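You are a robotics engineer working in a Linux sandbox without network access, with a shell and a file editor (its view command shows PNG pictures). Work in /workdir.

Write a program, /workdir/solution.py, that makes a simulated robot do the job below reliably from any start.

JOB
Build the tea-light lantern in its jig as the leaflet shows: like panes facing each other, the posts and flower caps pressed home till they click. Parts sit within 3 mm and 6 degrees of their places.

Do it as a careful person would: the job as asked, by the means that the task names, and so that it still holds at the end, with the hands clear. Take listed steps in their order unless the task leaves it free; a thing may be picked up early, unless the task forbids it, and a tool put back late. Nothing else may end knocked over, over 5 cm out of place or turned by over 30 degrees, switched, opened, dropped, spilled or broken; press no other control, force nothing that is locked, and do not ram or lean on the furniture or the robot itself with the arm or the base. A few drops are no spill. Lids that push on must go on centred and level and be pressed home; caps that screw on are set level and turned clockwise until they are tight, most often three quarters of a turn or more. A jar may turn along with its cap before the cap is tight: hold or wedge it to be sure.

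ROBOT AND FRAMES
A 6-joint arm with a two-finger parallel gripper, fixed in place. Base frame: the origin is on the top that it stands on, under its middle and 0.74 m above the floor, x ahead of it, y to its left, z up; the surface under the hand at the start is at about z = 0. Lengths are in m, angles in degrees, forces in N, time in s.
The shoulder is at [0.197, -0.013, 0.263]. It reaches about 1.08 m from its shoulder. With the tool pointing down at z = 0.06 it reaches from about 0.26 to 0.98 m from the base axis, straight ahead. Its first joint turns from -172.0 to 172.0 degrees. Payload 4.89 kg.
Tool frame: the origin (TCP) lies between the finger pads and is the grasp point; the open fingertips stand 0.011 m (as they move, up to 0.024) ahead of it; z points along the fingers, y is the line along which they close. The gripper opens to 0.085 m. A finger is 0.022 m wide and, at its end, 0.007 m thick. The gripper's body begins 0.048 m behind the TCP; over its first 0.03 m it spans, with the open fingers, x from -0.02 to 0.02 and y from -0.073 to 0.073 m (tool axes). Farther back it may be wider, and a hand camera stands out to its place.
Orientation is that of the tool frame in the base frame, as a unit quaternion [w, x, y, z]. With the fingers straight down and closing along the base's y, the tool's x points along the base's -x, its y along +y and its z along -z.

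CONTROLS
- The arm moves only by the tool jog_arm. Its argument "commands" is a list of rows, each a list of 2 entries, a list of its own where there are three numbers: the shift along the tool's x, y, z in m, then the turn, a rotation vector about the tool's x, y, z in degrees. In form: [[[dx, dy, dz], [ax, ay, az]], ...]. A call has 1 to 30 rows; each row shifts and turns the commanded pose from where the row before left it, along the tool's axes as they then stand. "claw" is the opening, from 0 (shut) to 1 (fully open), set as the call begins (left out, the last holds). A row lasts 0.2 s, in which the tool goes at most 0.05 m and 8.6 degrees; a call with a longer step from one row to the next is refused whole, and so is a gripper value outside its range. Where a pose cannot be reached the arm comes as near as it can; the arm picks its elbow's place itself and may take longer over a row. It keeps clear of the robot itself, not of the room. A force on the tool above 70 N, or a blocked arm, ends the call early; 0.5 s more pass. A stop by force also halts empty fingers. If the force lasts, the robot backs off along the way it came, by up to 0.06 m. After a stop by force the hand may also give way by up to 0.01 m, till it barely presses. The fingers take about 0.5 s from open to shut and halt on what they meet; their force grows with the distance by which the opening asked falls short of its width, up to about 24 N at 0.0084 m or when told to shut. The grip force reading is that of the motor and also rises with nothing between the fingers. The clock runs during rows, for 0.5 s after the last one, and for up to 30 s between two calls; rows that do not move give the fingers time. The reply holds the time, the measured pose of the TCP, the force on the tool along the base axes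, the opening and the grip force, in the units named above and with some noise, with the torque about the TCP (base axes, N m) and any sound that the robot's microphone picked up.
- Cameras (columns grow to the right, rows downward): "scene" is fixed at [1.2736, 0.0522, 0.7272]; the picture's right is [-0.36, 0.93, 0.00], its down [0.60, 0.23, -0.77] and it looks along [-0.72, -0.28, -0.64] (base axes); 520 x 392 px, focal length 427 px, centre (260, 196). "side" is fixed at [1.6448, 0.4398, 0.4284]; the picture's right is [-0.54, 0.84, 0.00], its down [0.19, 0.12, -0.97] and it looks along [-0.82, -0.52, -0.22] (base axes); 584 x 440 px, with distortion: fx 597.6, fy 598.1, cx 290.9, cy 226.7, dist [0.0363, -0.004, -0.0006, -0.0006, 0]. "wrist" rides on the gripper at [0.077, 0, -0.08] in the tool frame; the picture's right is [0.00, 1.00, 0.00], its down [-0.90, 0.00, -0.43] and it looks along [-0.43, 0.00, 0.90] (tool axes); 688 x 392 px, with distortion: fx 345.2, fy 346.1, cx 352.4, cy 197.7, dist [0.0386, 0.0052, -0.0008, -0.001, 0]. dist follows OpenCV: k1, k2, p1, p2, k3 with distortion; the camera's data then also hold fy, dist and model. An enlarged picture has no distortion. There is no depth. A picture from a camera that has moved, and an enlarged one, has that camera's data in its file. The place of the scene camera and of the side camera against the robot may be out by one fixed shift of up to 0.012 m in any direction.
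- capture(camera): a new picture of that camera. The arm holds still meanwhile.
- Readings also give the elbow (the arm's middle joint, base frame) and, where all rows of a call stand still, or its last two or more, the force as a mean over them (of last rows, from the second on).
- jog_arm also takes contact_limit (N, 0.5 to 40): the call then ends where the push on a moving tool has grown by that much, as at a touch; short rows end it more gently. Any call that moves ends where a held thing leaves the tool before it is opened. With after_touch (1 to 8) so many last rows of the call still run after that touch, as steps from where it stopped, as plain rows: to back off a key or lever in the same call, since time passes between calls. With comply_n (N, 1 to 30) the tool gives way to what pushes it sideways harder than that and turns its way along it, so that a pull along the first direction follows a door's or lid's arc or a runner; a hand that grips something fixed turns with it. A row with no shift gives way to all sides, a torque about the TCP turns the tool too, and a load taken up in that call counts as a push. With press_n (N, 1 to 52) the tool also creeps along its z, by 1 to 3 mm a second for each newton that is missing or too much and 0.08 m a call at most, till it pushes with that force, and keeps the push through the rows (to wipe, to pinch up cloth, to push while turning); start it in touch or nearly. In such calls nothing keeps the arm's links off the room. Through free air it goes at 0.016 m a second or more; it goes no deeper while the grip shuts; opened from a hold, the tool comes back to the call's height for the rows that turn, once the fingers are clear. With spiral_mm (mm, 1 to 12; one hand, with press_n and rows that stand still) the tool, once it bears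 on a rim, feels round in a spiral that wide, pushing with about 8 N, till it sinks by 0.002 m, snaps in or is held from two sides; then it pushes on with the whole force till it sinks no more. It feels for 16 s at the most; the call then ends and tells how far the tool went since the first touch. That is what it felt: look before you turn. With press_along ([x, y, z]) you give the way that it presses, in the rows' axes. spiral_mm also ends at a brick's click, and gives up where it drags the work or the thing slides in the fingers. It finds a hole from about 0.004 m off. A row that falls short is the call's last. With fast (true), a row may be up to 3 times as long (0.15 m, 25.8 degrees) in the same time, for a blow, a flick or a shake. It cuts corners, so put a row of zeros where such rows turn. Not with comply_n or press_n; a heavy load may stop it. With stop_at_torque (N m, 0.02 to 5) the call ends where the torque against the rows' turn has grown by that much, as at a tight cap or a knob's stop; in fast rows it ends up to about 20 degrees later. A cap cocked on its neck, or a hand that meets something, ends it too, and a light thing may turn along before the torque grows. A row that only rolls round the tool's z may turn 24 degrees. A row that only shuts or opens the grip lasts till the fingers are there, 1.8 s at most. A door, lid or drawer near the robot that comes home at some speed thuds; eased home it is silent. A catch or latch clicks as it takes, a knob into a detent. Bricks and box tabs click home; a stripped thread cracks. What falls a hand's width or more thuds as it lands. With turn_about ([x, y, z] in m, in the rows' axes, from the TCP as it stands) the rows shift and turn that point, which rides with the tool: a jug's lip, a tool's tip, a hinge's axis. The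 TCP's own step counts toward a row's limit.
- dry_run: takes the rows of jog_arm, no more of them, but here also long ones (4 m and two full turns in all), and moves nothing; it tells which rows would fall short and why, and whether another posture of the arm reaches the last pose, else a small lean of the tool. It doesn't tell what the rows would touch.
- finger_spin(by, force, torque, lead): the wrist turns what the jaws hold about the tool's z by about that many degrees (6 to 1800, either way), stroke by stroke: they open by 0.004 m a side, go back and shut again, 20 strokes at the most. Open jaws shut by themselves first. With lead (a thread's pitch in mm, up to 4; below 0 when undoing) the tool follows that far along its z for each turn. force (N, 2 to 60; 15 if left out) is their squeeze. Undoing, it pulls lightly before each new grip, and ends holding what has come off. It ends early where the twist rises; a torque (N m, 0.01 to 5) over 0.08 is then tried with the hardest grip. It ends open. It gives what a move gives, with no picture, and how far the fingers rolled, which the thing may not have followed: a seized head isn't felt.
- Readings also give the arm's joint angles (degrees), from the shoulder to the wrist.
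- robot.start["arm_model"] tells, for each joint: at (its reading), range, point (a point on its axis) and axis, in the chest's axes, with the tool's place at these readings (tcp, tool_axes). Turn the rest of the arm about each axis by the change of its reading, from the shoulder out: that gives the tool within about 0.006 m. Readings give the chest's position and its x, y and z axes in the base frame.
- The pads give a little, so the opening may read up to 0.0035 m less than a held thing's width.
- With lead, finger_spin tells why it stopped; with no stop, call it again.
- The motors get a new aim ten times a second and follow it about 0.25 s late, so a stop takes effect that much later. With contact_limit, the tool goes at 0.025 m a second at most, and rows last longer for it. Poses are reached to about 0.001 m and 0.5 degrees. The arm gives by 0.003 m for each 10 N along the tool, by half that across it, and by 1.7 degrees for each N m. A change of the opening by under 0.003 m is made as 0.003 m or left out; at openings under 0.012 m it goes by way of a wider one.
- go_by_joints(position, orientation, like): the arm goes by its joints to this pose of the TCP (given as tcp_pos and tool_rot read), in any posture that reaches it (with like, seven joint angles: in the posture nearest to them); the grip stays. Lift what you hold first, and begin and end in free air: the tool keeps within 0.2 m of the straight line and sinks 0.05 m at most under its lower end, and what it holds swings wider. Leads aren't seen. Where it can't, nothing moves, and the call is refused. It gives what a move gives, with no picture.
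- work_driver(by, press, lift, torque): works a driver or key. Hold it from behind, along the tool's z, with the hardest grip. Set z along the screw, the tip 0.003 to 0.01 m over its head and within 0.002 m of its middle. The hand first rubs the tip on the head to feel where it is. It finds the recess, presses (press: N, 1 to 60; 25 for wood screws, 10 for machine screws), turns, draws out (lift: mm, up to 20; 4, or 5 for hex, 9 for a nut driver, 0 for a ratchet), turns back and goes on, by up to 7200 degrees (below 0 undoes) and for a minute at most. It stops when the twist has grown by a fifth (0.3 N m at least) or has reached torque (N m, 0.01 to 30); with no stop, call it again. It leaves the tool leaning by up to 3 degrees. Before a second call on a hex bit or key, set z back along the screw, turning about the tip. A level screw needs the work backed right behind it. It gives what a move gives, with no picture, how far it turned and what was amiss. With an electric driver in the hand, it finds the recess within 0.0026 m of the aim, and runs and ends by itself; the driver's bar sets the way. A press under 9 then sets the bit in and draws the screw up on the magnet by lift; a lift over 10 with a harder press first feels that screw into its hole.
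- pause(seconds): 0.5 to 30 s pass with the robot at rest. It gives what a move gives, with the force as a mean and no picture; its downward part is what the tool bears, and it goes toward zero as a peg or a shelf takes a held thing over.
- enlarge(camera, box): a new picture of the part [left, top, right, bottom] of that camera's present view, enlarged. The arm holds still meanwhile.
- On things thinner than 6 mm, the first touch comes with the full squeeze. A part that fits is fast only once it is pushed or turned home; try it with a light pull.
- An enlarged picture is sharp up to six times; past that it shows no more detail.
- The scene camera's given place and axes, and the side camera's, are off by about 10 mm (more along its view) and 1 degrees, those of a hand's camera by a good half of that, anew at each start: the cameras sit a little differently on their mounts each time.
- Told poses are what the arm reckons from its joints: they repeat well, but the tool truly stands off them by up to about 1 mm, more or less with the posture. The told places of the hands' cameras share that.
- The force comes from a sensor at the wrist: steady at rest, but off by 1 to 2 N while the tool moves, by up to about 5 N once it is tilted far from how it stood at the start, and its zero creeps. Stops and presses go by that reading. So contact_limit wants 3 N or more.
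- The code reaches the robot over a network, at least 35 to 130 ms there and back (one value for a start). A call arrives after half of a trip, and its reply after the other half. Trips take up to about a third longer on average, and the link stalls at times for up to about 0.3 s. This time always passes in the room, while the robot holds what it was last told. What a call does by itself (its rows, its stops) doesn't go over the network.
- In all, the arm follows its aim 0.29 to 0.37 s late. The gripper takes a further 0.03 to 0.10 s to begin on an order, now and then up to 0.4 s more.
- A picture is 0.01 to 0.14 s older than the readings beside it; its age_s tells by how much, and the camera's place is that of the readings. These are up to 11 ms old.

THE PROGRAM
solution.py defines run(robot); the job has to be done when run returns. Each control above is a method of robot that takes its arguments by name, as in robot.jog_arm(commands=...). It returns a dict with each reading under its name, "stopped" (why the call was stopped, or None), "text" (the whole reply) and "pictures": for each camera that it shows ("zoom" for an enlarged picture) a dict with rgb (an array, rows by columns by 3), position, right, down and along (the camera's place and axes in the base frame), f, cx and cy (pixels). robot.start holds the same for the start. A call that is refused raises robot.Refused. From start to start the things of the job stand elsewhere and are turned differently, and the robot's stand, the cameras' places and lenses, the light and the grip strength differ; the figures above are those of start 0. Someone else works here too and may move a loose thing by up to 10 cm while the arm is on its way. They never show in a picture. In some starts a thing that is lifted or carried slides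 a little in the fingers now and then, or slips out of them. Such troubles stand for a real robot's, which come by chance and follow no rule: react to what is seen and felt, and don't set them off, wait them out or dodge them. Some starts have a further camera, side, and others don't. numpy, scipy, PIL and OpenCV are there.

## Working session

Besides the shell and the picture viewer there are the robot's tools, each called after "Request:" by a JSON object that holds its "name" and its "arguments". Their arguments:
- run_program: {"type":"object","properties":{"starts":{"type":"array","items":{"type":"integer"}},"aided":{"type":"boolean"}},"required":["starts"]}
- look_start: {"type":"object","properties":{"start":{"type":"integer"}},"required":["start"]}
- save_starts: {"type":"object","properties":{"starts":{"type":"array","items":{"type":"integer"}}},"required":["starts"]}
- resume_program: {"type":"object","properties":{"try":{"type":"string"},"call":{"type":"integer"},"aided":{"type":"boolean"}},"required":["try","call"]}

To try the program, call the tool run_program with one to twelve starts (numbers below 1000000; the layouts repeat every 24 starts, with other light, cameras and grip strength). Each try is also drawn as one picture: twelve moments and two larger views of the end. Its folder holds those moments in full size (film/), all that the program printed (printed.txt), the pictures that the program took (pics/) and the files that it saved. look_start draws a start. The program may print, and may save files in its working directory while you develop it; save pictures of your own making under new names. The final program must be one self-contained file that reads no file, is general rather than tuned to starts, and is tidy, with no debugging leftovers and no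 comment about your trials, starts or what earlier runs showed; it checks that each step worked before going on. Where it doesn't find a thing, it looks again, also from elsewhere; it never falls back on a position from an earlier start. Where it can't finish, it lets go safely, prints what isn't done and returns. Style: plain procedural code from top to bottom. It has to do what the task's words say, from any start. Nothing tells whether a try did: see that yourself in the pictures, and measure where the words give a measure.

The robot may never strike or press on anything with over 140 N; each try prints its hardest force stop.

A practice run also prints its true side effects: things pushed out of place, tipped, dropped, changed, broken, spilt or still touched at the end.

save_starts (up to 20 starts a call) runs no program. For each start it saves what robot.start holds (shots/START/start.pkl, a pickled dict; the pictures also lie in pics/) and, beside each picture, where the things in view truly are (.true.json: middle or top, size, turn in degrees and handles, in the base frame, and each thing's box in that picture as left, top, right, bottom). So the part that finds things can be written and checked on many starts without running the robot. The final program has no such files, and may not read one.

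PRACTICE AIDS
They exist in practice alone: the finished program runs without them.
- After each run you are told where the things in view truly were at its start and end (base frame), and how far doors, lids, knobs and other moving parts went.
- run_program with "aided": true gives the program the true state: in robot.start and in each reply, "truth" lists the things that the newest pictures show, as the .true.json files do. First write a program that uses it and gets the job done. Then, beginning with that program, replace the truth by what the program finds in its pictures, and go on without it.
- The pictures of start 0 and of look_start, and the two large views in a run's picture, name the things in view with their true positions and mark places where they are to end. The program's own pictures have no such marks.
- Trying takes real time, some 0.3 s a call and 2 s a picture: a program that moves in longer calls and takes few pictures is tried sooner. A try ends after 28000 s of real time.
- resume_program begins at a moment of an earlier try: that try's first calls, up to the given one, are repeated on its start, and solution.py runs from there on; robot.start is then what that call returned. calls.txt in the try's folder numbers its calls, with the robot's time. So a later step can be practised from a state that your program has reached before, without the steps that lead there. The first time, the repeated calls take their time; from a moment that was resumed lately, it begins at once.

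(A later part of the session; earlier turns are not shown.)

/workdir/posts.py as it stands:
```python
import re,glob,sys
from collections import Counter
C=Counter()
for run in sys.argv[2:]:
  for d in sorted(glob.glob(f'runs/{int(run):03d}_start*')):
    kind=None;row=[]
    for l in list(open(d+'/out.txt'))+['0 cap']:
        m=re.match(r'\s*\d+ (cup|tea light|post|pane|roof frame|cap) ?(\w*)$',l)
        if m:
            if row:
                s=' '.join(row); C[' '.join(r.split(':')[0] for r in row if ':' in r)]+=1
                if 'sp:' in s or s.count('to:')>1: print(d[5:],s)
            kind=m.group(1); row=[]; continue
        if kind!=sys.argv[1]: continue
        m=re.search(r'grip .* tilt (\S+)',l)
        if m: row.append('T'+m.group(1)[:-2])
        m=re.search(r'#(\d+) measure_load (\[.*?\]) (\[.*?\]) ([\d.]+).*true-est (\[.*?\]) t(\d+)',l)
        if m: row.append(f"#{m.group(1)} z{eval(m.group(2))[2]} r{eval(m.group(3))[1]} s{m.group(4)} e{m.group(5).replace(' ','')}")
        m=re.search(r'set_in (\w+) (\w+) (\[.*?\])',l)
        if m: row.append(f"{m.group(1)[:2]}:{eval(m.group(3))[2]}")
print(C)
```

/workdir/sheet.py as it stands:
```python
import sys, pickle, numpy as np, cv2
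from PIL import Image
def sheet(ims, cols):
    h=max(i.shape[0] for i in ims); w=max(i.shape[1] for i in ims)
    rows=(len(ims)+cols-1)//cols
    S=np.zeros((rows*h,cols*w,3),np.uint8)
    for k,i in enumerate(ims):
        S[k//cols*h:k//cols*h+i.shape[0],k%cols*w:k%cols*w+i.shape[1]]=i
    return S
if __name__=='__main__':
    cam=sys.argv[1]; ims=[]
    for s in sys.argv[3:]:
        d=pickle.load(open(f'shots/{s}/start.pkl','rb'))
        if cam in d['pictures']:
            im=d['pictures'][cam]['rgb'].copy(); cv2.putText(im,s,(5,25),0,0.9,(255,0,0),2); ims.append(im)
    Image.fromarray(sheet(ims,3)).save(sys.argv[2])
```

Request:
{"name": "run_program", "arguments": {"starts": [61,65,73,74,75,76,77,78,79,80,81,82], "aided": true}}

```text
start 61: the program ran to its end; ended at 522 s after 333 calls; force stops 0; side effects: none; picture: runs/037_start61/film.png
truly, at the start (base frame, m): brass cup middle [0.58, 0.385, 0.006], turned -74.0 degrees; pink tea light middle [0.637, 0.498, 0.008], turned 129.0 degrees; orange pane middle [0.466, 0.068, 0.054], turned -150.0 degrees; blue pane middle [0.366, 0.01, 0.054], turned -150.0 degrees; orange pane middle [0.395, -0.039, 0.054], turned -150.0 degrees; blue pane middle [0.494, 0.019, 0.054], turned -150.0 degrees; roof frame middle [0.78, 0.265, 0.011], turned 70.0 degrees; corner post middle [0.383, 0.192, 0.068], turned -131.0 degrees; corner post middle [0.347, 0.15, 0.068], turned -131.0 degrees; corner post middle [0.311, 0.109, 0.068], turned -131.0 degrees; corner post middle [0.275, 0.067, 0.068], turned -131.0 degrees; flower cap middle [0.775, 0.5, 0.026], turned -102.0 degrees; flower cap middle [0.826, 0.489, 0.026], turned -52.0 degrees; flower cap middle [0.877, 0.479, 0.026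], turned -2.0 degrees; flower cap middle [0.928, 0.468, 0.026], turned 48.0 degrees; pane stand middle [0.43, 0.015, 0.013], turned -150.0 degrees
truly, at the end (base frame, m): brass cup middle [0.556, 0.223, 0.033], turned -89.0 degrees; pink tea light middle [0.556, 0.223, 0.037], turned 128.0 degrees; orange pane middle [0.521, 0.257, 0.075], turned -135.0 degrees; blue pane middle [0.59, 0.257, 0.075], turned -45.0 degrees; orange pane middle [0.589, 0.189, 0.075], turned -135.0 degrees; blue pane middle [0.521, 0.189, 0.075], turned -45.0 degrees; roof frame middle [0.556, 0.224, 0.136], turned 45.0 degrees; corner post middle [0.555, 0.291, 0.075], turned -135.0 degrees; corner post middle [0.488, 0.223, 0.075], turned -135.0 degrees; corner post middle [0.555, 0.155, 0.075], turned -135.0 degrees; corner post middle [0.623, 0.223, 0.075], turned -135.0 degrees; flower cap middle [0.556, 0.292, 0.144], turned -120.0 degrees; flower cap middle [0.488, 0.224, 0.144], turned -70.0 degrees; flower cap middle [0.556, 0.156, 0.144], turned -35.0 degrees; flower cap middle [0.624, 0.224, 0.144], turned 59.0 degrees; lantern foot middle [0.555, 0.223, 0.02], turned -135.0 degrees
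The lantern is built.

start 65: the program ran to its end; ended at 542 s after 346 calls; force stops 0; side effects: none; picture: runs/037_start65/film.png
truly, at the start (base frame, m): brass cup middle [0.468, 0.32, 0.006], turned 84.0 degrees; pink tea light middle [0.669, 0.044, 0.008], turned -179.0 degrees; orange pane middle [0.543, 0.003, 0.054], turned -139.0 degrees; blue pane middle [0.456, -0.072, 0.054], turned -139.0 degrees; orange pane middle [0.494, -0.116, 0.054], turned -139.0 degrees; blue pane middle [0.581, -0.04, 0.054], turned -139.0 degrees; roof frame middle [0.789, 0.262, 0.011], turned -53.0 degrees; corner post middle [0.462, 0.071, 0.068], turned -128.0 degrees; corner post middle [0.428, 0.027, 0.068], turned -128.0 degrees; corner post middle [0.394, -0.016, 0.068], turned -128.0 degrees; corner post middle [0.36, -0.059, 0.068], turned -128.0 degrees; flower cap middle [0.804, 0.491, 0.026], turned -148.0 degrees; flower cap middle [0.832, 0.447, 0.026], turned -98.0 degrees; flower cap middle [0.859, 0.403, 0.026], turned -48.0 degrees; flower cap middle [0.886, 0.359, 0.026], turned 2.0 degrees; lantern foot middle [0.59, 0.187, 0.02], turned -135.0 degrees
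truly, at the end (base frame, m): brass cup middle [0.591, 0.188, 0.033], turned 69.0 degrees; pink tea light middle [0.592, 0.188, 0.037], turned -147.0 degrees; orange pane middle [0.625, 0.154, 0.075], turned -135.0 degrees; blue pane middle [0.625, 0.221, 0.075], turned -45.0 degrees; orange pane middle [0.557, 0.221, 0.075], turned -135.0 degrees; blue pane middle [0.558, 0.154, 0.075], turned -45.0 degrees; roof frame middle [0.591, 0.188, 0.136], turned -45.0 degrees; corner post middle [0.591, 0.12, 0.075], turned -135.0 degrees; corner post middle [0.523, 0.187, 0.075], turned -135.0 degrees; corner post middle [0.591, 0.255, 0.075], turned -45.0 degrees; corner post middle [0.659, 0.188, 0.075], turned -45.0 degrees; flower cap middle [0.659, 0.188, 0.144], turned -179.0 degrees; flower cap middle [0.591, 0.12, 0.144], turned -115.0 degrees; flower cap middle [0.524, 0.188, 0.144], turned -64.0 degrees; flower cap middle [0.592, 0.256, 0.144], turned 0.0 degrees; lantern foot middle [0.591, 0.188, 0.02], turned -135.0 degrees
The lantern is built.

start 73: the program ran to its end; ended at 541 s after 340 calls; force stops 0; side effects: none; picture: runs/037_start73/film.png
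truly, at the start (base frame, m): brass cup middle [0.801, -0.182, 0.006], turned 99.0 degrees; pink tea light middle [1.06, -0.29, 0.008], turned 101.0 degrees; orange pane middle [0.376, -0.397, 0.054], turned -173.0 degrees; blue pane middle [0.262, -0.411, 0.054], turned -173.0 degrees; orange pane middle [0.268, -0.468, 0.054], turned -173.0 degrees; blue pane middle [0.382, -0.454, 0.054], turned -173.0 degrees; roof frame middle [0.543, -0.081, 0.011], turned 176.0 degrees; corner post middle [0.402, -0.294, 0.068], turned -172.0 degrees; corner post middle [0.347, -0.302, 0.068], turned -172.0 degrees; corner post middle [0.293, -0.31, 0.068], turned -172.0 degrees; corner post middle [0.239, -0.317, 0.068], turned -172.0 degrees; flower cap middle [0.941, -0.238, 0.026], turned -180.0 degrees; flower cap middle [0.941, -0.29, 0.026], turned -130.0 degrees; flower cap middle [0.942, -0.342, 0.026], turned -80.0 degrees; flower cap middle [0.942, -0.394, 0.026], turned -30.0 degrees
truly, at the end (base frame, m): brass cup middle [0.551, -0.286, 0.033], turned 83.0 degrees; pink tea light middle [0.55, -0.286, 0.037], turned 101.0 degrees; orange pane middle [0.55, -0.334, 0.075], turned -180.0 degrees; blue pane middle [0.598, -0.286, 0.075], turned -90.0 degrees; orange pane middle [0.551, -0.237, 0.075], turned -180.0 degrees; blue pane middle [0.502, -0.286, 0.075], turned -90.0 degrees; roof frame middle [0.551, -0.286, 0.136], turned 180.0 degrees; corner post middle [0.598, -0.238, 0.075], turned 180.0 degrees; corner post middle [0.502, -0.238, 0.075], turned 180.0 degrees; corner post middle [0.502, -0.334, 0.075], turned 180.0 degrees; corner post middle [0.598, -0.334, 0.075], turned -90.0 degrees; flower cap middle [0.599, -0.238, 0.144], turned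 165.0 degrees; flower cap middle [0.503, -0.238, 0.144], turned -145.0 degrees; flower cap middle [0.599, -0.334, 0.144], turned -110.0 degrees; flower cap middle [0.503, -0.334, 0.144], turned -45.0 degrees; lantern foot middle [0.55, -0.286, 0.02], turned 180.0 degrees
The lantern is built.

start 74: the program ran to its end; ended at 551 s after 369 calls; force stops 0; side effects: none; picture: runs/037_start74/film.png
truly, at the start (base frame, m): brass cup middle [0.639, -0.122, 0.006], turned 7.0 degrees; pink tea light middle [0.542, -0.1, 0.008], turned -101.0 degrees; orange pane middle [0.394, -0.388, 0.054], turned -175.0 degrees; blue pane middle [0.279, -0.399, 0.054], turned -175.0 degrees; orange pane middle [0.284, -0.456, 0.054], turned -175.0 degrees; blue pane middle [0.399, -0.445, 0.054], turned -175.0 degrees; roof frame middle [0.715, -0.258, 0.011], turned -177.0 degrees; corner post middle [0.406, -0.176, 0.068], turned 163.0 degrees; corner post middle [0.354, -0.16, 0.068], turned 163.0 degrees; corner post middle [0.301, -0.144, 0.068], turned 163.0 degrees; corner post middle [0.249, -0.128, 0.068], turned 163.0 degrees; flower cap middle [0.924, -0.175, 0.026], turned 167.0 degrees; flower cap middle [0.912, -0.226, 0.026], turned -143.0 degrees; flower cap middle [0.9, -0.276, 0.026], turned -93.0 degrees; flower cap middle [0.889, -0.327, 0.026], turned -43.0 degrees; post stand middle [0.327, -0.152, 0.01], turned 163.0 degrees
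truly, at the end (base frame, m): brass cup middle [0.551, -0.285, 0.033], turned -29.0 degrees; pink tea light middle [0.551, -0.285, 0.037], turned -84.0 degrees; orange pane middle [0.551, -0.237, 0.075], turned -180.0 degrees; blue pane middle [0.599, -0.286, 0.075], turned -90.0 degrees; orange pane middle [0.55, -0.334, 0.075], turned 180.0 degrees; blue pane middle [0.502, -0.286, 0.075], turned -90.0 degrees; roof frame middle [0.551, -0.286, 0.136], turned 180.0 degrees; corner post middle [0.503, -0.237, 0.075], turned 180.0 degrees; corner post middle [0.599, -0.238, 0.075], turned 180.0 degrees; corner post middle [0.502, -0.333, 0.075], turned 180.0 degrees; corner post middle [0.598, -0.334, 0.075], turned -180.0 degrees; flower cap middle [0.503, -0.238, 0.144], turned 33.0 degrees; flower cap middle [0.599, -0.238, 0.144], turned -144.0 degrees; flower cap middle [0.503, -0.334, 0.144], turned -96.0 degrees; flower cap middle [0.599, -0.334, 0.144], turned -59.0 degrees; lantern foot middle [0.55, -0.285, 0.02], turned 180.0 degrees
The cap: it slipped out of the fingers.
The lantern is built.

start 75: the program ran to its end; ended at 524 s after 343 calls; force stops 0; side effects: none; picture: runs/037_start75/film.png
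truly, at the start (base frame, m): brass cup middle [0.364, -0.585, 0.006], turned -99.0 degrees; pink tea light middle [0.043, -0.666, 0.008], turned -97.0 degrees; orange pane middle [0.353, -0.836, 0.054], turned -112.0 degrees; blue pane middle [0.311, -0.943, 0.054], turned -112.0 degrees; orange pane middle [0.364, -0.964, 0.054], turned -112.0 degrees; blue pane middle [0.406, -0.857, 0.054], turned -112.0 degrees; roof frame middle [0.155, -0.288, 0.011], turned 85.0 degrees; corner post middle [0.077, -0.747, 0.068], turned -73.0 degrees; corner post middle [0.093, -0.799, 0.068], turned -73.0 degrees; corner post middle [0.109, -0.852, 0.068], turned -73.0 degrees; corner post middle [0.125, -0.905, 0.068], turned -73.0 degrees; flower cap middle [0.296, -0.265, 0.026], turned -106.0 degrees; flower cap middle [0.345, -0.279, 0.026], turned -56.0 degrees; flower cap middle [0.395, -0.294, 0.026], turned -6.0 degrees; flower cap middle [0.445, -0.308, 0.026], turned 44.0 degrees; post stand middle [0.101, -0.826, 0.01], turned -73.0 degrees
truly, at the end (base frame, m): brass cup middle [0.236, -0.601, 0.033], turned -116.0 degrees; pink tea light middle [0.236, -0.601, 0.037], turned -102.0 degrees; orange pane middle [0.234, -0.553, 0.075], turned 180.0 degrees; blue pane middle [0.282, -0.601, 0.075], turned -90.0 degrees; orange pane middle [0.234, -0.649, 0.075], turned 180.0 degrees; blue pane middle [0.186, -0.601, 0.075], turned 90.0 degrees; roof frame middle [0.234, -0.601, 0.136], turned 90.0 degrees; corner post middle [0.187, -0.552, 0.075], turned -90.0 degrees; corner post middle [0.283, -0.553, 0.075], turned -90.0 degrees; corner post middle [0.186, -0.648, 0.075], turned -90.0 degrees; corner post middle [0.282, -0.649, 0.075], turned -90.0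 degrees; flower cap middle [0.282, -0.553, 0.144], turned -105.0 degrees; flower cap middle [0.186, -0.553, 0.144], turned -55.0 degrees; flower cap middle [0.186, -0.649, 0.144], turned -50.0 degrees; flower cap middle [0.282, -0.649, 0.144], turned 0.0 degrees; lantern foot middle [0.234, -0.601, 0.02], turned -90.0 degrees
The lantern is built.

start 76: the program ran to its end; ended at 517 s after 350 calls; force stops 0; side effects: none; picture: runs/037_start76/film.png
truly, at the start (base frame, m): brass cup middle [0.708, -0.192, 0.006], turned 113.0 degrees; pink tea light middle [0.751, -0.099, 0.008], turned 116.0 degrees; orange pane middle [0.34, -0.332, 0.054], turned -150.0 degrees; blue pane middle [0.241, -0.39, 0.054], turned -150.0 degrees; orange pane middle [0.27, -0.439, 0.054], turned -150.0 degrees; blue pane middle [0.369, -0.381, 0.054], turned -150.0 degrees; roof frame middle [0.783, -0.421, 0.011], turned 94.0 degrees; corner post middle [0.474, -0.085, 0.068], turned -155.0 degrees; corner post middle [0.424, -0.108, 0.068], turned -155.0 degrees; corner post middle [0.374, -0.131, 0.068], turned -155.0 degrees; corner post middle [0.324, -0.155, 0.068], turned -155.0 degrees; flower cap middle [0.965, -0.148, 0.026], turned 168.0 degrees; flower cap middle [0.955, -0.199, 0.026], turned -142.0 degrees; flower cap middle [0.944, -0.25, 0.026], turned -92.0 degrees; flower cap middle [0.933, -0.301, 0.026], turned -42.0 degrees; pane stand middle [0.305, -0.386, 0.013], turned -150.0 degrees
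truly, at the end (base frame, m): brass cup middle [0.551, -0.284, 0.033], turned 99.0 degrees; pink tea light middle [0.551, -0.285, 0.037], turned 102.0 degrees; orange pane middle [0.551, -0.237, 0.075], turned -180.0 degrees; blue pane middle [0.599, -0.286, 0.075], turned -90.0 degrees; orange pane middle [0.551, -0.333, 0.075], turned 180.0 degrees; blue pane middle [0.503, -0.284, 0.075], turned -90.0 degrees; roof frame middle [0.551, -0.286, 0.136], turned 90.0 degrees; corner post middle [0.599, -0.237, 0.075], turned -180.0 degrees; corner post middle [0.503, -0.237, 0.075], turned -180.0 degrees; corner post middle [0.503, -0.333, 0.075], turned 180.0 degrees; corner post middle [0.599, -0.333, 0.075], turned -180.0 degrees; flower cap middle [0.599, -0.334, 0.144], turned 165.0 degrees; flower cap middle [0.503, -0.334, 0.144], turned -161.0 degrees; flower cap middle [0.503, -0.238, 0.144], turned -105.0 degrees; flower cap middle [0.599, -0.238, 0.144], turned -50.0 degrees; lantern foot middle [0.551, -0.285, 0.02], turned -180.0 degrees
The lantern is built.

start 77: the program ran to its end; ended at 538 s after 341 calls; force stops 0; side effects: none; picture: runs/037_start77/film.png
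truly, at the start (base frame, m): brass cup middle [0.412, -0.315, 0.006], turned -73.0 degrees; pink tea light middle [0.283, 0.003, 0.008], turned -91.0 degrees; orange pane middle [0.815, -0.124, 0.054], turned 9.0 degrees; blue pane middle [0.928, -0.106, 0.054], turned 9.0 degrees; orange pane middle [0.919, -0.05, 0.054], turned 9.0 degrees; blue pane middle [0.806, -0.068, 0.054], turned 9.0 degrees; roof frame middle [0.434, -0.055, 0.011], turned -111.0 degrees; corner post middle [0.812, -0.309, 0.068], turned 0.0 degrees; corner post middle [0.867, -0.31, 0.068], turned 0.0 degrees; corner post middle [0.922, -0.31, 0.068], turned 0.0 degrees; corner post middle [0.977, -0.31, 0.068], turned 0.0 degrees; flower cap middle [0.278, -0.353, 0.026], turned 5.0 degrees; flower cap middle [0.273, -0.301, 0.026], turned 55.0 degrees; flower cap middle [0.269, -0.25, 0.026], turned 105.0 degrees; flower cap middle [0.265, -0.198, 0.026], turned 155.0 degrees; lantern foot middle [0.6, -0.165, 0.02], turned 0.0 degrees
truly, at the end (base frame, m): brass cup middle [0.6, -0.166, 0.033], turned -42.0 degrees; pink tea light middle [0.601, -0.165, 0.037], turned -89.0 degrees; orange pane middle [0.6, -0.117, 0.075], turned 0.0 degrees; blue pane middle [0.649, -0.166, 0.075], turned -90.0 degrees; orange pane middle [0.599, -0.213, 0.075], turned 0.0 degrees; blue pane middle [0.552, -0.165, 0.075], turned -90.0 degrees; roof frame middle [0.601, -0.165, 0.136], turned -90.0 degrees; corner post middle [0.648, -0.118, 0.075], turned 0.0 degrees; corner post middle [0.552, -0.117, 0.075], turned 0.0 degrees; corner post middle [0.552, -0.213, 0.075], turned 0.0 degrees; corner post middle [0.648, -0.214, 0.075], turned 90.0 degrees; flower cap middle [0.649, -0.117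, 0.144], turned 75.0 degrees; flower cap middle [0.553, -0.117, 0.144], turned 127.0 degrees; flower cap middle [0.552, -0.213, 0.144], turned 146.0 degrees; flower cap middle [0.648, -0.213, 0.144], turned -135.0 degrees; lantern foot middle [0.6, -0.165, 0.02], turned 0.0 degrees
The lantern is built.

start 78: the program ran to its end; ended at 1594 s after 675 calls; force stops 0; side effects: none; picture: runs/037_start78/film.png
truly, at the start (base frame, m): brass cup middle [0.408, -0.417, 0.006], turned -55.0 degrees; pink tea light middle [0.271, -0.133, 0.008], turned -59.0 degrees; orange pane middle [0.801, -0.295, 0.054], turned -58.0 degrees; blue pane middle [0.861, -0.393, 0.054], turned -58.0 degrees; orange pane middle [0.91, -0.363, 0.054], turned -58.0 degrees; blue pane middle [0.849, -0.265, 0.054], turned -58.0 degrees; roof frame middle [0.453, -0.137, 0.011], turned -137.0 degrees; corner post middle [0.632, -0.52, 0.068], turned -28.0 degrees; corner post middle [0.68, -0.546, 0.068], turned -28.0 degrees; corner post middle [0.728, -0.572, 0.068], turned -28.0 degrees; corner post middle [0.777, -0.598, 0.068], turned -28.0 degrees; flower cap middle [0.364, 0.054, 0.026], turned -69.0 degrees; flower cap middle [0.412, 0.073, 0.026], turned -19.0 degrees; flower cap middle [0.46, 0.092, 0.026], turned 31.0 degrees; flower cap middle [0.509, 0.111, 0.026], turned 81.0 degrees; peg strip middle [0.436, 0.083, 0.014], turned -69.0 degrees
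truly, at the end (base frame, m): brass cup middle [0.591, -0.256, 0.035], turned 156.0 degrees; pink tea light middle [0.271, -0.133, 0.008], turned -59.0 degrees; orange pane middle [0.801, -0.295, 0.054], turned -58.0 degrees; blue pane middle [0.861, -0.393, 0.054], turned -58.0 degrees; orange pane middle [0.91, -0.363, 0.054], turned -58.0 degrees; blue pane middle [0.849, -0.265, 0.054], turned -58.0 degrees; roof frame middle [0.453, -0.137, 0.011], turned -137.0 degrees; corner post middle [0.632, -0.52, 0.068], turned -28.0 degrees; corner post middle [0.68, -0.546, 0.068], turned -28.0 degrees; corner post middle [0.728, -0.572, 0.068], turned -28.0 degrees; corner post middle [0.777, -0.598, 0.068], turned -28.0 degrees; flower cap middle [0.364, 0.054, 0.026], turned -69.0 degrees; flower cap middle [0.412, 0.073, 0.026], turned -19.0 degrees; flower cap middle [0.46, 0.092, 0.026], turned 31.0 degrees; flower cap middle [0.509, 0.111, 0.026], turned 81.0 degrees
The cup: it slipped out of the fingers.
The cup: it does not sit right.
The cup: it was not found again.
The cup: it was not found again.
The cup: it was not found again.
The cup: it was not found again.
Stopped, as the cup could not be set in. Not done: cup, tea light, post, post, post, post, pane, pane, pane, pane, roof frame, cap, cap, cap, cap.

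start 79: the program ran to its end; ended at 487 s after 334 calls; force stops 0; side effects: none; picture: runs/037_start79/film.png
truly, at the start (base frame, m): brass cup middle [0.472, 0.346, 0.006], turned -17.0 degrees; pink tea light middle [0.565, 0.422, 0.008], turned -103.0 degrees; orange pane middle [0.435, 0.005, 0.054], turned -117.0 degrees; blue pane middle [0.383, -0.098, 0.054], turned -117.0 degrees; orange pane middle [0.433, -0.124, 0.054], turned -117.0 degrees; blue pane middle [0.486, -0.021, 0.054], turned -117.0 degrees; roof frame middle [0.772, 0.324, 0.011], turned 106.0 degrees; corner post middle [0.4, 0.18, 0.068], turned -159.0 degrees; corner post middle [0.349, 0.16, 0.068], turned -159.0 degrees; corner post middle [0.297, 0.14, 0.068], turned -159.0 degrees; corner post middle [0.246, 0.12, 0.068], turned -159.0 degrees; flower cap middle [0.748, 0.584, 0.026], turned -138.0 degrees; flower cap middle [0.782, 0.545, 0.026], turned -88.0 degrees; flower cap middle [0.817, 0.506, 0.026], turned -38.0 degrees; flower cap middle [0.852, 0.468, 0.026], turned 12.0 degrees; lantern foot middle [0.59, 0.187, 0.02], turned -135.0 degrees
truly, at the end (base frame, m): brass cup middle [0.59, 0.188, 0.033], turned -33.0 degrees; pink tea light middle [0.591, 0.188, 0.037], turned -163.0 degrees; orange pane middle [0.557, 0.222, 0.075], turned -135.0 degrees; blue pane middle [0.625, 0.222, 0.075], turned -45.0 degrees; orange pane middle [0.625, 0.154, 0.075], turned -135.0 degrees; blue pane middle [0.557, 0.154, 0.075], turned -45.0 degrees; roof frame middle [0.591, 0.188, 0.136], turned 135.0 degrees; corner post middle [0.591, 0.256, 0.075], turned -135.0 degrees; corner post middle [0.523, 0.188, 0.075], turned -135.0 degrees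; corner post middle [0.591, 0.12, 0.075], turned -135.0 degrees; corner post middle [0.659, 0.188, 0.075], turned -135.0 degrees; flower cap middle [0.591, 0.256, 0.144], turned -179.0 degrees; flower cap middle [0.523, 0.188, 0.144], turned -114.0 degrees; flower cap middle [0.659, 0.189, 0.144], turned -78.0 degrees; flower cap middle [0.591, 0.121, 0.144], turned -15.0 degrees; lantern foot middle [0.591, 0.188, 0.02], turned -135.0 degrees
The lantern is built.

start 80: the program ran to its end; ended at 496 s after 332 calls; force stops 0; side effects: none; picture: runs/037_start80/film.png
truly, at the start (base frame, m): brass cup middle [0.609, 0.001, 0.006], turned 20.0 degrees; pink tea light middle [0.84, 0.001, 0.008], turned -47.0 degrees; orange pane middle [0.338, -0.22, 0.054], turned -170.0 degrees; blue pane middle [0.225, -0.24, 0.054], turned -170.0 degrees; orange pane middle [0.234, -0.296, 0.054], turned -170.0 degrees; blue pane middle [0.347, -0.276, 0.054], turned -170.0 degrees; roof frame middle [0.801, -0.233, 0.011], turned -151.0 degrees; corner post middle [0.434, -0.058, 0.068], turned 151.0 degrees; corner post middle [0.386, -0.031, 0.068], turned 151.0 degrees; corner post middle [0.338, -0.004, 0.068], turned 151.0 degrees; corner post middle [0.29, 0.023, 0.068], turned 151.0 degrees; flower cap middle [0.951, -0.092, 0.026], turned -171.0 degrees; flower cap middle [0.959, -0.144, 0.026], turned -121.0 degrees; flower cap middle [0.967, -0.195, 0.026], turned -71.0 degrees; flower cap middle [0.975, -0.247, 0.026], turned -21.0 degrees; lantern foot middle [0.549, -0.185, 0.02], turned 180.0 degrees
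truly, at the end (base frame, m): brass cup middle [0.55, -0.185, 0.033], turned 5.0 degrees; pink tea light middle [0.549, -0.185, 0.037], turned -78.0 degrees; orange pane middle [0.55, -0.137, 0.075], turned 180.0 degrees; blue pane middle [0.597, -0.185, 0.075], turned -90.0 degrees; orange pane middle [0.549, -0.234, 0.075], turned 180.0 degrees; blue pane middle [0.501, -0.185, 0.075], turned -90.0 degrees; roof frame middle [0.549, -0.185, 0.136], turned 180.0 degrees; corner post middle [0.597, -0.137, 0.075], turned -180.0 degrees; corner post middle [0.501, -0.137, 0.075], turned -180.0 degrees; corner post middle [0.501, -0.233, 0.075], turned 180.0 degrees; corner post middle [0.597, -0.233, 0.075], turned -180.0 degrees; flower cap middle [0.597, -0.137, 0.144], turned 165.0 degrees; flower cap middle [0.501, -0.137, 0.144], turned -145.0 degrees; flower cap middle [0.597, -0.233, 0.144], turned -80.0 degrees; flower cap middle [0.501, -0.233, 0.144], turned -60.0 degrees; lantern foot middle [0.549, -0.185, 0.02], turned 180.0 degrees
The lantern is built.

start 81: the program ran to its end; ended at 529 s after 345 calls; force stops 0; side effects: none; picture: runs/037_start81/film.png
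truly, at the start (base frame, m): brass cup middle [0.791, -0.124, 0.006], turned 40.0 degrees; pink tea light middle [0.605, -0.102, 0.008], turned 65.0 degrees; orange pane middle [0.291, -0.339, 0.054], turned -160.0 degrees; blue pane middle [0.182, -0.377, 0.054], turned -160.0 degrees; orange pane middle [0.201, -0.431, 0.054], turned -160.0 degrees; blue pane middle [0.31, -0.392, 0.054], turned -160.0 degrees; roof frame middle [0.758, -0.317, 0.011], turned -58.0 degrees; corner post middle [0.419, -0.071, 0.068], turned -161.0 degrees; corner post middle [0.367, -0.089, 0.068], turned -161.0 degrees; corner post middle [0.315, -0.107, 0.068], turned -161.0 degrees; corner post middle [0.263, -0.125, 0.068], turned -161.0 degrees; flower cap middle [0.932, -0.213, 0.026], turned -178.0 degrees; flower cap middle [0.934, -0.265, 0.026], turned -128.0 degrees; flower cap middle [0.936, -0.317, 0.026], turned -78.0 degrees; flower cap middle [0.937, -0.369, 0.026], turned -28.0 degrees; post stand middle [0.341, -0.098, 0.01], turned -161.0 degrees
truly, at the end (base frame, m): brass cup middle [0.55, -0.285, 0.033], turned 9.0 degrees; pink tea light middle [0.551, -0.285, 0.037], turned 33.0 degrees; orange pane middle [0.503, -0.286, 0.075], turned -90.0 degrees; blue pane middle [0.551, -0.333, 0.075], turned -180.0 degrees; orange pane middle [0.599, -0.285, 0.075], turned -90.0 degrees; blue pane middle [0.551, -0.238, 0.075], turned 180.0 degrees; roof frame middle [0.551, -0.286, 0.136], turned -90.0 degrees; corner post middle [0.503, -0.238, 0.075], turned -180.0 degrees; corner post middle [0.503, -0.334, 0.075], turned 179.0 degrees; corner post middle [0.599, -0.334, 0.075], turned 180.0 degrees; corner post middle [0.599, -0.238, 0.075], turned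 -90.0 degrees; flower cap middle [0.503, -0.238, 0.144], turned 165.0 degrees; flower cap middle [0.503, -0.334, 0.144], turned -145.0 degrees; flower cap middle [0.599, -0.238, 0.144], turned -80.0 degrees; flower cap middle [0.599, -0.334, 0.144], turned -60.0 degrees; lantern foot middle [0.551, -0.286, 0.02], turned 180.0 degrees
The lantern is built.

start 82: the program ran to its end; ended at 476 s after 338 calls; force stops 0; side effects: none; picture: runs/037_start82/film.png
truly, at the start (base frame, m): brass cup middle [0.666, -0.038, 0.006], turned 130.0 degrees; pink tea light middle [0.634, -0.167, 0.008], turned 167.0 degrees; orange pane middle [0.38, -0.336, 0.054], turned 168.0 degrees; blue pane middle [0.267, -0.313, 0.054], turned 168.0 degrees; orange pane middle [0.256, -0.368, 0.054], turned 168.0 degrees; blue pane middle [0.368, -0.392, 0.054], turned 168.0 degrees; roof frame middle [0.733, -0.345, 0.011], turned 166.0 degrees; corner post middle [0.428, -0.09, 0.068], turned -155.0 degrees; corner post middle [0.378, -0.113, 0.068], turned -155.0 degrees; corner post middle [0.328, -0.135, 0.068], turned -155.0 degrees; corner post middle [0.278, -0.158, 0.068], turned -155.0 degrees; flower cap middle [0.872, -0.181, 0.026], turned -148.0 degrees; flower cap middle [0.899, -0.225, 0.026], turned -98.0 degrees; flower cap middle [0.927, -0.269, 0.026], turned -48.0 degrees; flower cap middle [0.955, -0.312, 0.026], turned 2.0 degrees; pane stand middle [0.318, -0.352, 0.013], turned 168.0 degrees
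truly, at the end (base frame, m): brass cup middle [0.552, -0.285, 0.033], turned 103.0 degrees; pink tea light middle [0.552, -0.286, 0.037], turned -177.0 degrees; orange pane middle [0.551, -0.238, 0.075], turned -180.0 degrees; blue pane middle [0.599, -0.286, 0.075], turned -90.0 degrees; orange pane middle [0.551, -0.334, 0.075], turned -180.0 degrees; blue pane middle [0.503, -0.286, 0.075], turned -90.0 degrees; roof frame middle [0.551, -0.285, 0.136], turned -180.0 degrees; corner post middle [0.503, -0.238, 0.075], turned 180.0 degrees; corner post middle [0.599, -0.238, 0.075], turned 180.0 degrees; corner post middle [0.503, -0.334, 0.075], turned -180.0 degrees; corner post middle [0.599, -0.334, 0.075], turned -90.0 degrees; flower cap middle [0.599, -0.237, 0.144], turned 180.0 degrees; flower cap middle [0.503, -0.237, 0.144], turned -130.0 degrees; flower cap middle [0.503, -0.333, 0.144], turned -80.0 degrees; flower cap middle [0.599, -0.333, 0.144], turned -15.0 degrees; lantern foot middle [0.551, -0.286, 0.02], turned -180.0 degrees
The lantern is built.
```

```bash
cd /workdir && sed -n 1,75p runs/037_start78/out.txt | cut -c1-220; cat t31.py; cat off.py
```

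```text
    1   guess foot 0.81, leaf 0.79, cup 0.92, tea  0.87, post 0.80, pane 0.87, roof 0.80, cap 0.63
    6   #0 look foot 0.86 d11, cup 0.95 d18
   29 calibrated [590.0, -258.0, 0.0] [0.0, 0.0, 45.0] [7.9, -0.9, -6.3] [0.3, 0.6, -0.4]
   34   #8 look leaf 0.73 d9, cup 0.93 d7, tea  0.93 d30, pane 0.51 d12, roof 0.61 d27, cap 0.65 d24
   40   #9 look post 0.74 d20
   43   #10 look pane 0.72 d11
   47   #11 look roof 0.77 d25, tea  0.94 d2
   50   #12 look cap 0.85 d24, roof 0.62 d5
   50 cup 
   55   #13 look cup 0.92 d0, tea  0.91 d1
   55   grip [ 408. -417.] tilt 0.0 low 0.003 roll 71 stretch 0.427 room [ 6. 97. 99.]
   58   #14 approach [-0.0, 0.0, 0.0] [0.0, 0.0, 0.0] 0.00 | true-est [58.2, -39.9, 0.5] t0
   62   #15 look cup 0.88 d72, tea  0.91 d1
   62   grip [ 339. -429.] tilt 0.0 low 0.003 roll 78 stretch 0.394 room [  6. 134. 140.]
   65   #16 approach [0.6, -0.1, 0.0] [0.0, 0.0, 0.0] 0.86 | true-est [-0.2, 0.8, 0.5] t0
   74   ! thud stopped in row 8: the held thing left the tool; the commande [0.4562, -0.3746, 0.1942]
   74   DROP from [338.0, -429.0, 0.0]
   74     [([0.52, -0.499, 0.006], 180)]
   74     [([0.52, -0.499, 0.006], 180)]
   74 >> The cup: it slipped out of the fingers.
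   81   #19 is_seated [-0.8, 0.3, 0.0] [0.0, 0.0, 0.0] 0.15 
   93   NOTE #22 stray 3 views [456.0, -375.0] 0.30 [519.0, -499.0, 2.0] t 10 | true-est [0.1, -1.4, 3.9] t180
  107   NOTE #25 stray 3 views [519.0, -499.0] 0.29 [519.0, -499.0, 3.0] t 1 | true-est [1.1, -0.4, 2.5] t180
  120   NOTE #28 stray 3 views [339.0, -429.0] 0.47 [521.0, -499.0, 2.0] t 1 | true-est [0.9, -0.2, 3.9] t180
  135   NOTE #31 stray 3 views [521.0, -499.0] 0.34 [519.0, -499.0, 4.0] t 1 | true-est [0.5, -0.5, 2.3] t180
  148   NOTE #34 stray 3 views [390.0, -258.0] 0.14 [588.0, -263.0, 26.0] t 14 | true-est [238.4, -23.5, -57.1] t180
  163   NOTE #37 stray 3 views [590.0, -458.0] 0.35 [519.0, -499.0, 0.0] t 14 | true-est [-0.7, 0.5, 5.8] t180
  176   NOTE #40 stray 3 views [519.0, -499.0] 0.41 [519.0, -499.0, 3.0] t 3 | true-est [-0.1, -1.0, 3.3] t180
  176   NOTE grip [ 519. -499.] tilt 0.0 low 0.003 roll 47 stretch 0.572 room [ 2. 31. 34.]
  182   #41 approach [0.5, -0.4, -0.0] [0.0, -0.0, 0.0] 0.45 | true-est [-1.4, 1.0, 3.3] t180
  193   #42 measure_load [1.8, -0.9, 0.1] [1.5, 2.4, 0.0] 0.36 | true-est [-1.8, 1.3, 3.0] t180
  193   #43 measure_lantern [0.2, 0.1, 0.0] [0.0, 0.0, 0.1] 0.54 
  196    set_in touch True [0.1, -0.1, 1.3] 52.9 [0.1, -0.5, 1.2]
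  200   #44 is_seated [-0.7, 1.9, 0.0] [0.0, 0.0, 0.0] 0.28 
  200 >> The cup: it does not sit right.
  205   #45 is_seated [1.3, -0.1, 0.0] [0.0, 0.0, 0.0] 0.25 
  217   NOTE #48 stray 3 views [591.0, -256.0] 0.29 [590.0, -258.0, 37.0] t 3 | true-est [0.9, -2.2, -2.5] t173
  230   NOTE #51 stray 3 views [590.0, -258.0] 0.29 [589.0, -257.0, 35.0] t 8 | true-est [-1.2, -1.7, -0.4] t173
  248   NOTE #54 stray 3 views [519.0, -499.0] 0.31 [591.0, -255.0, 33.0] t 5 | true-est [-0.2, -0.5, 2.2] t173
  263   NOTE #57 stray 3 views [591.0, -255.0] 0.35 [590.0, -256.0, 35.0] t 10 | true-est [0.9, -1.1, 0.4] t173
  277   NOTE #60 stray 3 views [590.0, -58.0] 0.09 [585.0, -237.0, 27.0] t 60 | true-est [0.9, -2.7, 21.4] t173
  291   NOTE #63 stray 3 views [790.0, -258.0] 0.21 [594.0, -256.0, 36.0] t 27 | true-est [0.0, 2.4, -2.0] t173
  305   NOTE #66 stray 3 views [594.0, -256.0] 0.30 [592.0, -254.0, 36.0] t 28 | true-est [-1.8, 0.3, -2.2] t173
  318   NOTE #69 stray 3 views [390.0, -258.0] 0.22 [592.0, -256.0, 32.0] t 7 | true-est [-0.6, 1.3, 2.7] t173
  333   NOTE #72 stray 3 views [592.0, -256.0] 0.26 [589.0, -256.0, 35.0] t 6 | true-est [1.1, -1.2, 0.1] t173
  347   NOTE #75 stray 3 views [390.0, -58.0] 0.10 [592.0, -257.0, 32.0] t 7 | true-est [0.5, 1.6, 2.5] t173
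  362   NOTE #78 stray 3 views [790.0, -458.0] 0.09 [591.0, -255.0, 33.0] t 6 | true-est [-0.2, -0.6, 1.7] t173
  376   NOTE #81 stray 3 views [390.0, -458.0] 0.17 [592.0, -255.0, 33.0] t 6 | true-est [-0.8, 0.3, 2.2] t173
  392   NOTE #84 stray 3 views [190.0, -258.0] 0.01 [92.0, -366.0, 27.0] t 23 | true-est [-441.9, 248.6, -67.5] t173
  406   NOTE #87 stray 3 views [590.0, -658.0] 0.04 [693.0, -556.0, 63.0] t 23 | true-est [215.4, -224.7, 64.4] t173
  423   NOTE #90 stray 3 views [390.0, 142.0] 0.07 [509.0, 119.0, 15.0] t 20 | true-est [204.0, 318.6, 65.7] t173
  437   NOTE #93 stray 3 views [990.0, -458.0] 0.07 [817.0, -289.0, 38.0] t 22 | true-est [-219.2, -31.5, 55.2] t173
  453   NOTE #96 stray 3 views [190.0, -58.0] 0.09 [591.0, -258.0, 33.0] t 7 | true-est [1.2, 1.3, 1.7] t173
  466   NOTE #99 stray 3 views [790.0, -658.0] 0.04 [727.0, -585.0, 22.0] t 29 | true-est [-161.0, -294.0, -122.0] t173
  485   NOTE #102 stray 3 views [190.0, -458.0] 0.01 [251.0, -652.0, 147.0] t 14 | true-est [-41.7, -528.9, -61.3] t173
  499   NOTE #105 stray 3 views [390.0, -658.0] 0.01 [320.0, -829.0, 121.0] t 6 | true-est [-168.4, -613.8, -63.7] t173
  522   NOTE #108 stray 3 views [190.0, 142.0] 0.13 [587.0, -257.0, 30.0] t 13 | true-est [3.6, -3.5, 4.3] t173
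  546   NOTE #111 stray 3 views [190.0, -658.0] 0.01 [347.0, -834.0, 128.0] t 10 | true-est [275.7, -568.9, -46.9] t173
  546 >> The cup: it was not found again.
  555   #112 is_seated [1.5, 0.5, 0.0] [0.0, 0.0, -0.0] 0.28 
  570   NOTE #115 stray 3 views [591.0, -256.0] 0.25 [590.0, -258.0, 36.0] t 8 | true-est [-1.8, 0.2, -1.1] t173
  584   NOTE #118 stray 3 views [590.0, -258.0] 0.32 [589.0, -256.0, 36.0] t 6 | true-est [1.1, -1.6, -0.5] t173
  602   NOTE #121 stray 3 views [519.0, -499.0] 0.28 [591.0, -255.0, 33.0] t 5 | true-est [-0.1, -0.3, 2.3] t173
  616   NOTE #124 stray 3 views [591.0, -255.0] 0.31 [589.0, -257.0, 36.0] t 4 | true-est [1.7, -0.6, -1.1] t173
  630   NOTE #127 stray 3 views [590.0, -58.0] 0.25 [591.0, -259.0, 32.0] t 6 | true-est [2.9, 2.5, 2.8] t173
  643   NOTE #130 stray 3 views [591.0, -259.0] 0.31 [589.0, -258.0, 36.0] t 5 | true-est [2.2, -0.2, -0.9] t173
  658   NOTE #133 stray 3 views [790.0, -258.0] 0.27 [590.0, -257.0, 34.0] t 7 | true-est [1.8, 0.1, 1.0] t173
  672   NOTE #136 stray 3 views [590.0, -257.0] 0.33 [589.0, -256.0, 36.0] t 6 | true-est [1.6, -1.7, -1.0] t173
  689   NOTE #139 stray 3 views [390.0, -258.0] 0.17 [588.0, -262.0, 28.0] t 9 | true-est [7.1, 0.9, 6.6] t173
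  703   NOTE #142 stray 3 views [390.0, -58.0] 0.22 [588.0, -256.0, 36.0] t 4 | true-est [2.1, -1.5, -0.8] t173
  718   NOTE #145 stray 3 views [588.0, -256.0] 0.27 [589.0, -256.0, 34.0] t 7 | true-est [1.2, -1.0, 0.7] t173
  730   NOTE #148 stray 3 views [790.0, -458.0] 0.07 [594.0, -261.0, 32.0] t 9 | true-est [1.2, 5.8, 2.2] t173
  747   NOTE #151 stray 3 views [390.0, -458.0] 0.18 [592.0, -256.0, 33.0] t 5 | true-est [-0.9, 0.6, 2.5] t173
  761   NOTE #154 stray 3 views [190.0, -258.0] 0.02 [366.0, -210.0, 124.0] t 27 | true-est [222.3, 103.0, 25.8] t173
  777   NOTE #157 stray 3 views [590.0, -658.0] 0.16 [591.0, -256.0, 34.0] t 7 | true-est [0.3, 0.4, 0.5] t173
from off import *
def views_at(L,n):
    S=[e for e in L]; e=S[n]; use(e); return e,[S[k]['c'] for k in range(n-e.get('nviews',3)+1,n+1)]
if __name__=='__main__':
    ims=[]
    for a in sys.argv[1:]:
        r,n=a.split(':'); e,V=views_at(load(r),int(n))
        for v in V:
            m=colour_maps(v); im=v['rgb'].copy(); ims.append(im)
        ims.append(np.uint8(255*np.stack([m['post'],m['dark'],m['wood']],-1)))
    show(ims,4,1800)
import glob,sys,pickle
exec(''.join(open(f).read() for f in sorted(glob.glob('/workdir/src/[0-9]*.py'))))
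from sheet import sheet
from PIL import Image
def folder(run):
    r,_,s=str(run).partition('s'); return glob.glob(f'/workdir/runs/{int(r):03d}_start{s or chr(42)}')[0]
def load(run): return pickle.load(open(folder(run)+'/log.pkl','rb'))
def ps(T): return f"{(T[:3,3]*1000).round(2).tolist()} {turn_of(T).round(2).tolist()}"
def use(e):
    now['mount']=e['mount']; now['at']=now['aim']=e['at']; known.clear(); known.update(e['known']); waiting.update(e['waiting']); built[:]=e['built']; return e['c']
def draw(v,T,E,k=1,col=(0,255,0),im=None):
    if im is None: im=cv2.resize(v['rgb'],None,fx=k,fy=k,interpolation=cv2.INTER_CUBIC)
    if E.shape[1]>12: E=placed(T,E); P=E[:,:3]; P=P[(np.sum(E[:,9:12]*(lens(v)[:3,3]-P),1)>=0)&((np.sum(E[:,12:15]*(lens(v)[:3,3]-P),1)>=0)|(E.shape[1]==15))]
    else: P=carry(T,E)
    for x,y in (project(v,P)+.5)*k-.5:
        if abs(x)<1e4 and abs(y)<1e4: cv2.circle(im,(int(round(x*16)),int(round(y*16))),14,col,-1,cv2.LINE_AA,4)
    return im
def show(ims,cols=2,w=1400):
    S=sheet(ims,cols)
    if S.shape[1]>w: S=cv2.resize(S,None,fx=w/S.shape[1],fy=w/S.shape[1],interpolation=cv2.INTER_AREA)
    Image.fromarray(S).save('/workdir/pics/a.png')
def dims(V,make,p0,T,free='xyc',reaches=(.002,.001,.0007)):
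    p=np.array(p0,float); ax=['xyzabc'.index(c) for c in free]
    for reach in reaches:
        F=[find_edges(v,lens(v),placed(T,make(*p)),reach) for v in V]
        def mv(x):
            c=np.zeros(6); c[ax]=x[:len(ax)]; return T@pose(c[:3]/1000,c[3:]),p+x[len(ax):]/1000
        def f(x):
            M,q=mv(x); E=make(*q)
            return np.concatenate([np.sum((project(v,carry(M,E[r,:3]))-px)*a,1)/sc*1000 for v,(r,px,a,sc,_) in zip(V,F)]+[.01*x])
        r=least_squares(f,np.zeros(len(ax)+len(p)),loss='cauchy',f_scale=.2); T,p=mv(r.x)
    return T,(p*1000).round(2),np.mean(abs(r.fun)<.3).round(2)
def pic(e,tag=''):
    v=use(e); im=draw(v,e['found'],e['model']) if 'found' in e else v['rgb'].copy()
    cv2.putText(im,f"{tag} {e['tag']}",(5,20),0,0.6,(255,0,0),2); return im
if __name__=='__main__':
    ims=[]; cols=int(sys.argv[1])
    for a in sys.argv[2:]:
        if ':' in a: r,a=a.split(':'); L=load(r)
        ims.append(pic(L[int(a)],f'{r}:{a}'))
    show(ims,cols)
```

```bash
cd /workdir && python3 posts.py pane 037 | tail -15; python3 rep.py 037 61 65 73 74 75 76 77 79 80 81 82 | cut -c1-200 | head -70
```

```text
Counter({'to': 44})
== 037_start61
tea   91 set_in touch True [0.3,-0.7,4.3] 61.0 [-0.3,-0.4,2.0]
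post  115 #23 measure_load [0.0,0.1,-0.2] [0.0,1.8,-0.1] 0.57 | true-est [1.9,-0.4,0.2] t1
post  115 #24 measure_load [0.0,0.0,0.0] [0.1,-2.5,0.0] 0.92 | true-est [0.4,-0.4,0.1] t1
roof  374 #68 measure_lantern [0.2,0.2,0.0] [0.0,0.0,0.5] 0.14 
cap  402 #72 measure_load [0.0,0.1,0.6] [1.6,0.5,-0.0] 1.00 | true-est [-0.9,-0.1,0.4] t2
cap  470 #82 measure_load [0.0,0.1,-0.0] [1.4,-0.0,0.0] 0.65 | true-est [0.7,-0.8,-0.5] t1
cap  519 >> The lantern is built.
== 037_start65
cup  57 #14 approach [0.0,0.0,0.0] [0.0,0.0,-0.0] 0.00 | true-est [-7.4,-69.9,0.5] t0
tea   105 set_in touch True [-0.5,-0.4,4.1] 60.6 [-0.4,-0.5,1.5]
post  130 #27 measure_load [0.2,0.1,-3.1] [-0.1,0.0,0.0] 0.70 | true-est [-0.4,0.5,0.3] t0
post  177 set_in spiral True [1.3,-2.1,0.4] 112.4 [-0.5,-0.7,1.0]
post  216 set_in spiral True [-0.9,-0.7,1.1] 113.4 [-0.9,-0.7,1.3]
pane  280 #51 measure_load [0.1,0.2,-22.0] [0.0,-0.4,-0.2] 0.86 | true-est [-0.1,-0.5,-0.5] t0
pane  341 #61 measure_load [0.0,0.2,-5.5] [-0.1,-0.0,-0.0] 0.79 | true-est [0.2,0.2,-0.3] t0
roof  401 #72 measure_lantern [-0.4,0.2,0.0] [0.0,0.0,0.6] 0.15 
cap  525 #91 measure_load [0.0,0.1,0.2] [1.6,0.6,-0.0] 0.97 | true-est [0.3,0.5,-0.2] t2
cap  540 >> The lantern is built.
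== 037_start73
tea   99 #19 measure_load [-0.6,0.0,-7.6] [0.0,1.3,-0.0] 1.00 | true-est [0.1,0.7,0.2] t1
post  205 set_in spiral True [1.0,-1.0,0.9] 113.8 [0.5,0.4,1.5]
post  234 #41 measure_load [0.2,0.1,-3.6] [-0.1,-0.0,0.4] 0.68 | true-est [0.8,0.5,0.7] t0
post  245 set_in spiral True [-0.0,-1.2,0.7] 116.0 [-0.3,0.1,1.8]
roof  396 #68 measure_lantern [-0.2,0.3,0.0] [0.0,0.0,0.0] 0.17 
cap  539 >> The lantern is built.
== 037_start74
cup  51 #13 approach [-0.0,0.0,0.0] [0.0,0.0,-0.0] 0.00 | true-est [67.5,62.9,0.5] t0
tea   98 set_in touch True [1.0,0.3,4.8] 61.1 [-0.5,-0.5,1.2]
roof  367 #71 measure_lantern [-0.7,-0.5,0.0] [0.0,0.0,-0.7] 0.17 
cap  424 ! None stopped in row 17: the held thing left the tool; the command [0.5027,-0.2359,0.197]
cap  424 DROP from [925.0,-175.0,23.0]
cap  424 [([0.502,-0.237,0.162],89),([0.599,-0.238,0.144],0),([0.9,-0.276,0.026],0),([0.889,-0.327,0.026],0)]
cap  424 [([0.502,-0.237,0.162],89),([0.599,-0.238,0.144],0),([0.9,-0.276,0.026],0),([0.889,-0.327,0.026],0)]
cap  424 >> The cap: it slipped out of the fingers.
cap  428 ! thud [0.5023,-0.2359,0.2167]
cap  428 DROP from [925.0,-175.0,23.0]
cap  428 [([0.398,-0.146,0.023],0),([0.599,-0.238,0.144],0),([0.9,-0.276,0.026],0),([0.889,-0.327,0.026],0)]
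cap  428 [([0.398,-0.146,0.023],0),([0.599,-0.238,0.144],0),([0.9,-0.276,0.026],0),([0.889,-0.327,0.026],0)]
cap  431 #84 is_seated [-0.4,1.0,0.0] [0.0,0.0,-0.0] 0.28 
cap  442 NOTE #87 stray 3 views [503.0,-236.0] 0.74 [398.0,-146.0,22.0] t 1 | true-est [0.2,-0.2,0.8] t0
cap  457 NOTE #90 stray 3 views [398.0,-146.0] 0.81 [398.0,-147.0,23.0] t 0 | true-est [0.1,-0.5,-0.0] t0
cap  457 NOTE grip [ 398. -147.] tilt 0.0 low 0.0015 roll -147 stretch 0.245 room [ 3. 23. 40.]
cap  504 #97 measure_load [-0.0,-0.1,-0.5] [-1.4,-0.5,-0.0] 1.00 | true-est [-0.7,0.0,0.6] t2
cap  549 >> The lantern is built.
== 037_start75
  40 #10 look pane 0.61 d29,cap 0.42
  45 #11 look roof 0.65 d23,cup 0.93 d4,cap 0.71
cup  66 #15 measure_load [0.7,0.2,-1.2] [-1.4,2.4,-0.0] 0.61 | true-est [-1.8,-0.0,0.7] t1
tea   81 #19 approach [-0.0,0.0,0.0] [0.0,0.0,0.0] 0.00 | true-est [53.4,-3.0,0.0] t0
tea   102 set_in touch True [0.3,-0.5,4.2] 62.4 [0.2,-0.5,1.2]
pane  326 #60 measure_load [0.1,-0.1,-2.6] [0.0,0.0,0.0] 0.88 | true-est [0.9,0.2,1.7] t0
roof  389 #71 measure_lantern [-0.0,0.2,0.0] [0.0,0.0,0.3] 0.15 
cap  446 #80 measure_load [0.0,-0.1,0.1] [1.8,0.8,0.0] 1.00 | true-est [-0.1,-0.2,-0.1] t2
cap  476 #85 measure_load [0.0,-0.1,0.3] [-1.6,0.6,-0.0] 1.00 | true-est [0.8,0.0,-0.0] t2
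cap  522 >> The lantern is built.
== 037_start76
  44 #11 look pane 0.00 d136
  51 #12 look pane 0.00,cup 0.97 d3,tea 0.94 d1,post 0.85 d1
tea   109 set_in touch True [0.4,-0.9,4.9] 60.9 [-0.8,-0.6,1.3]
post  139 set_in spiral True [1.7,-0.6,1.2] 112.9 [-1.2,0.6,1.2]
post  196 #41 measure_load [0.0,0.0,0.0] [0.0,-1.6,-0.0] 0.80 | true-est [0.2,0.1,0.6] t0
post  239 set_in spiral True [0.9,-0.1,0.6] 114.6 [-1.0,0.2,1.0]
pane  325 #62 measure_load [0.0,0.0,-23.9] [-0.0,-0.1,0.0] 0.95 | true-est [-0.7,0.2,1.7] t0
roof  381 #73 measure_lantern [0.0,0.3,0.0] [0.0,0.0,-0.1] 0.15 
cap  407 #77 measure_load [-0.0,-0.5,1.1] [10.3,1.1,0.0] 0.82 | true-est [-0.7,-0.3,0.3] t11
cap  438 #82 measure_load [0.0,-0.2,-2.0] [6.9,-0.1,0.0] 0.90 | true-est [1.1,-0.3,-0.9] t6
cap  515 >> The lantern is built.
== 037_start77
tea   93 set_in touch True [-0.3,0.1,4.6] 63.2 [0.8,0.1,1.4]
```

```bash
cd /workdir && python3 off.py 3 37s78:38 39 40 41 42 44 16 49 50
```

```text
(no output)
```

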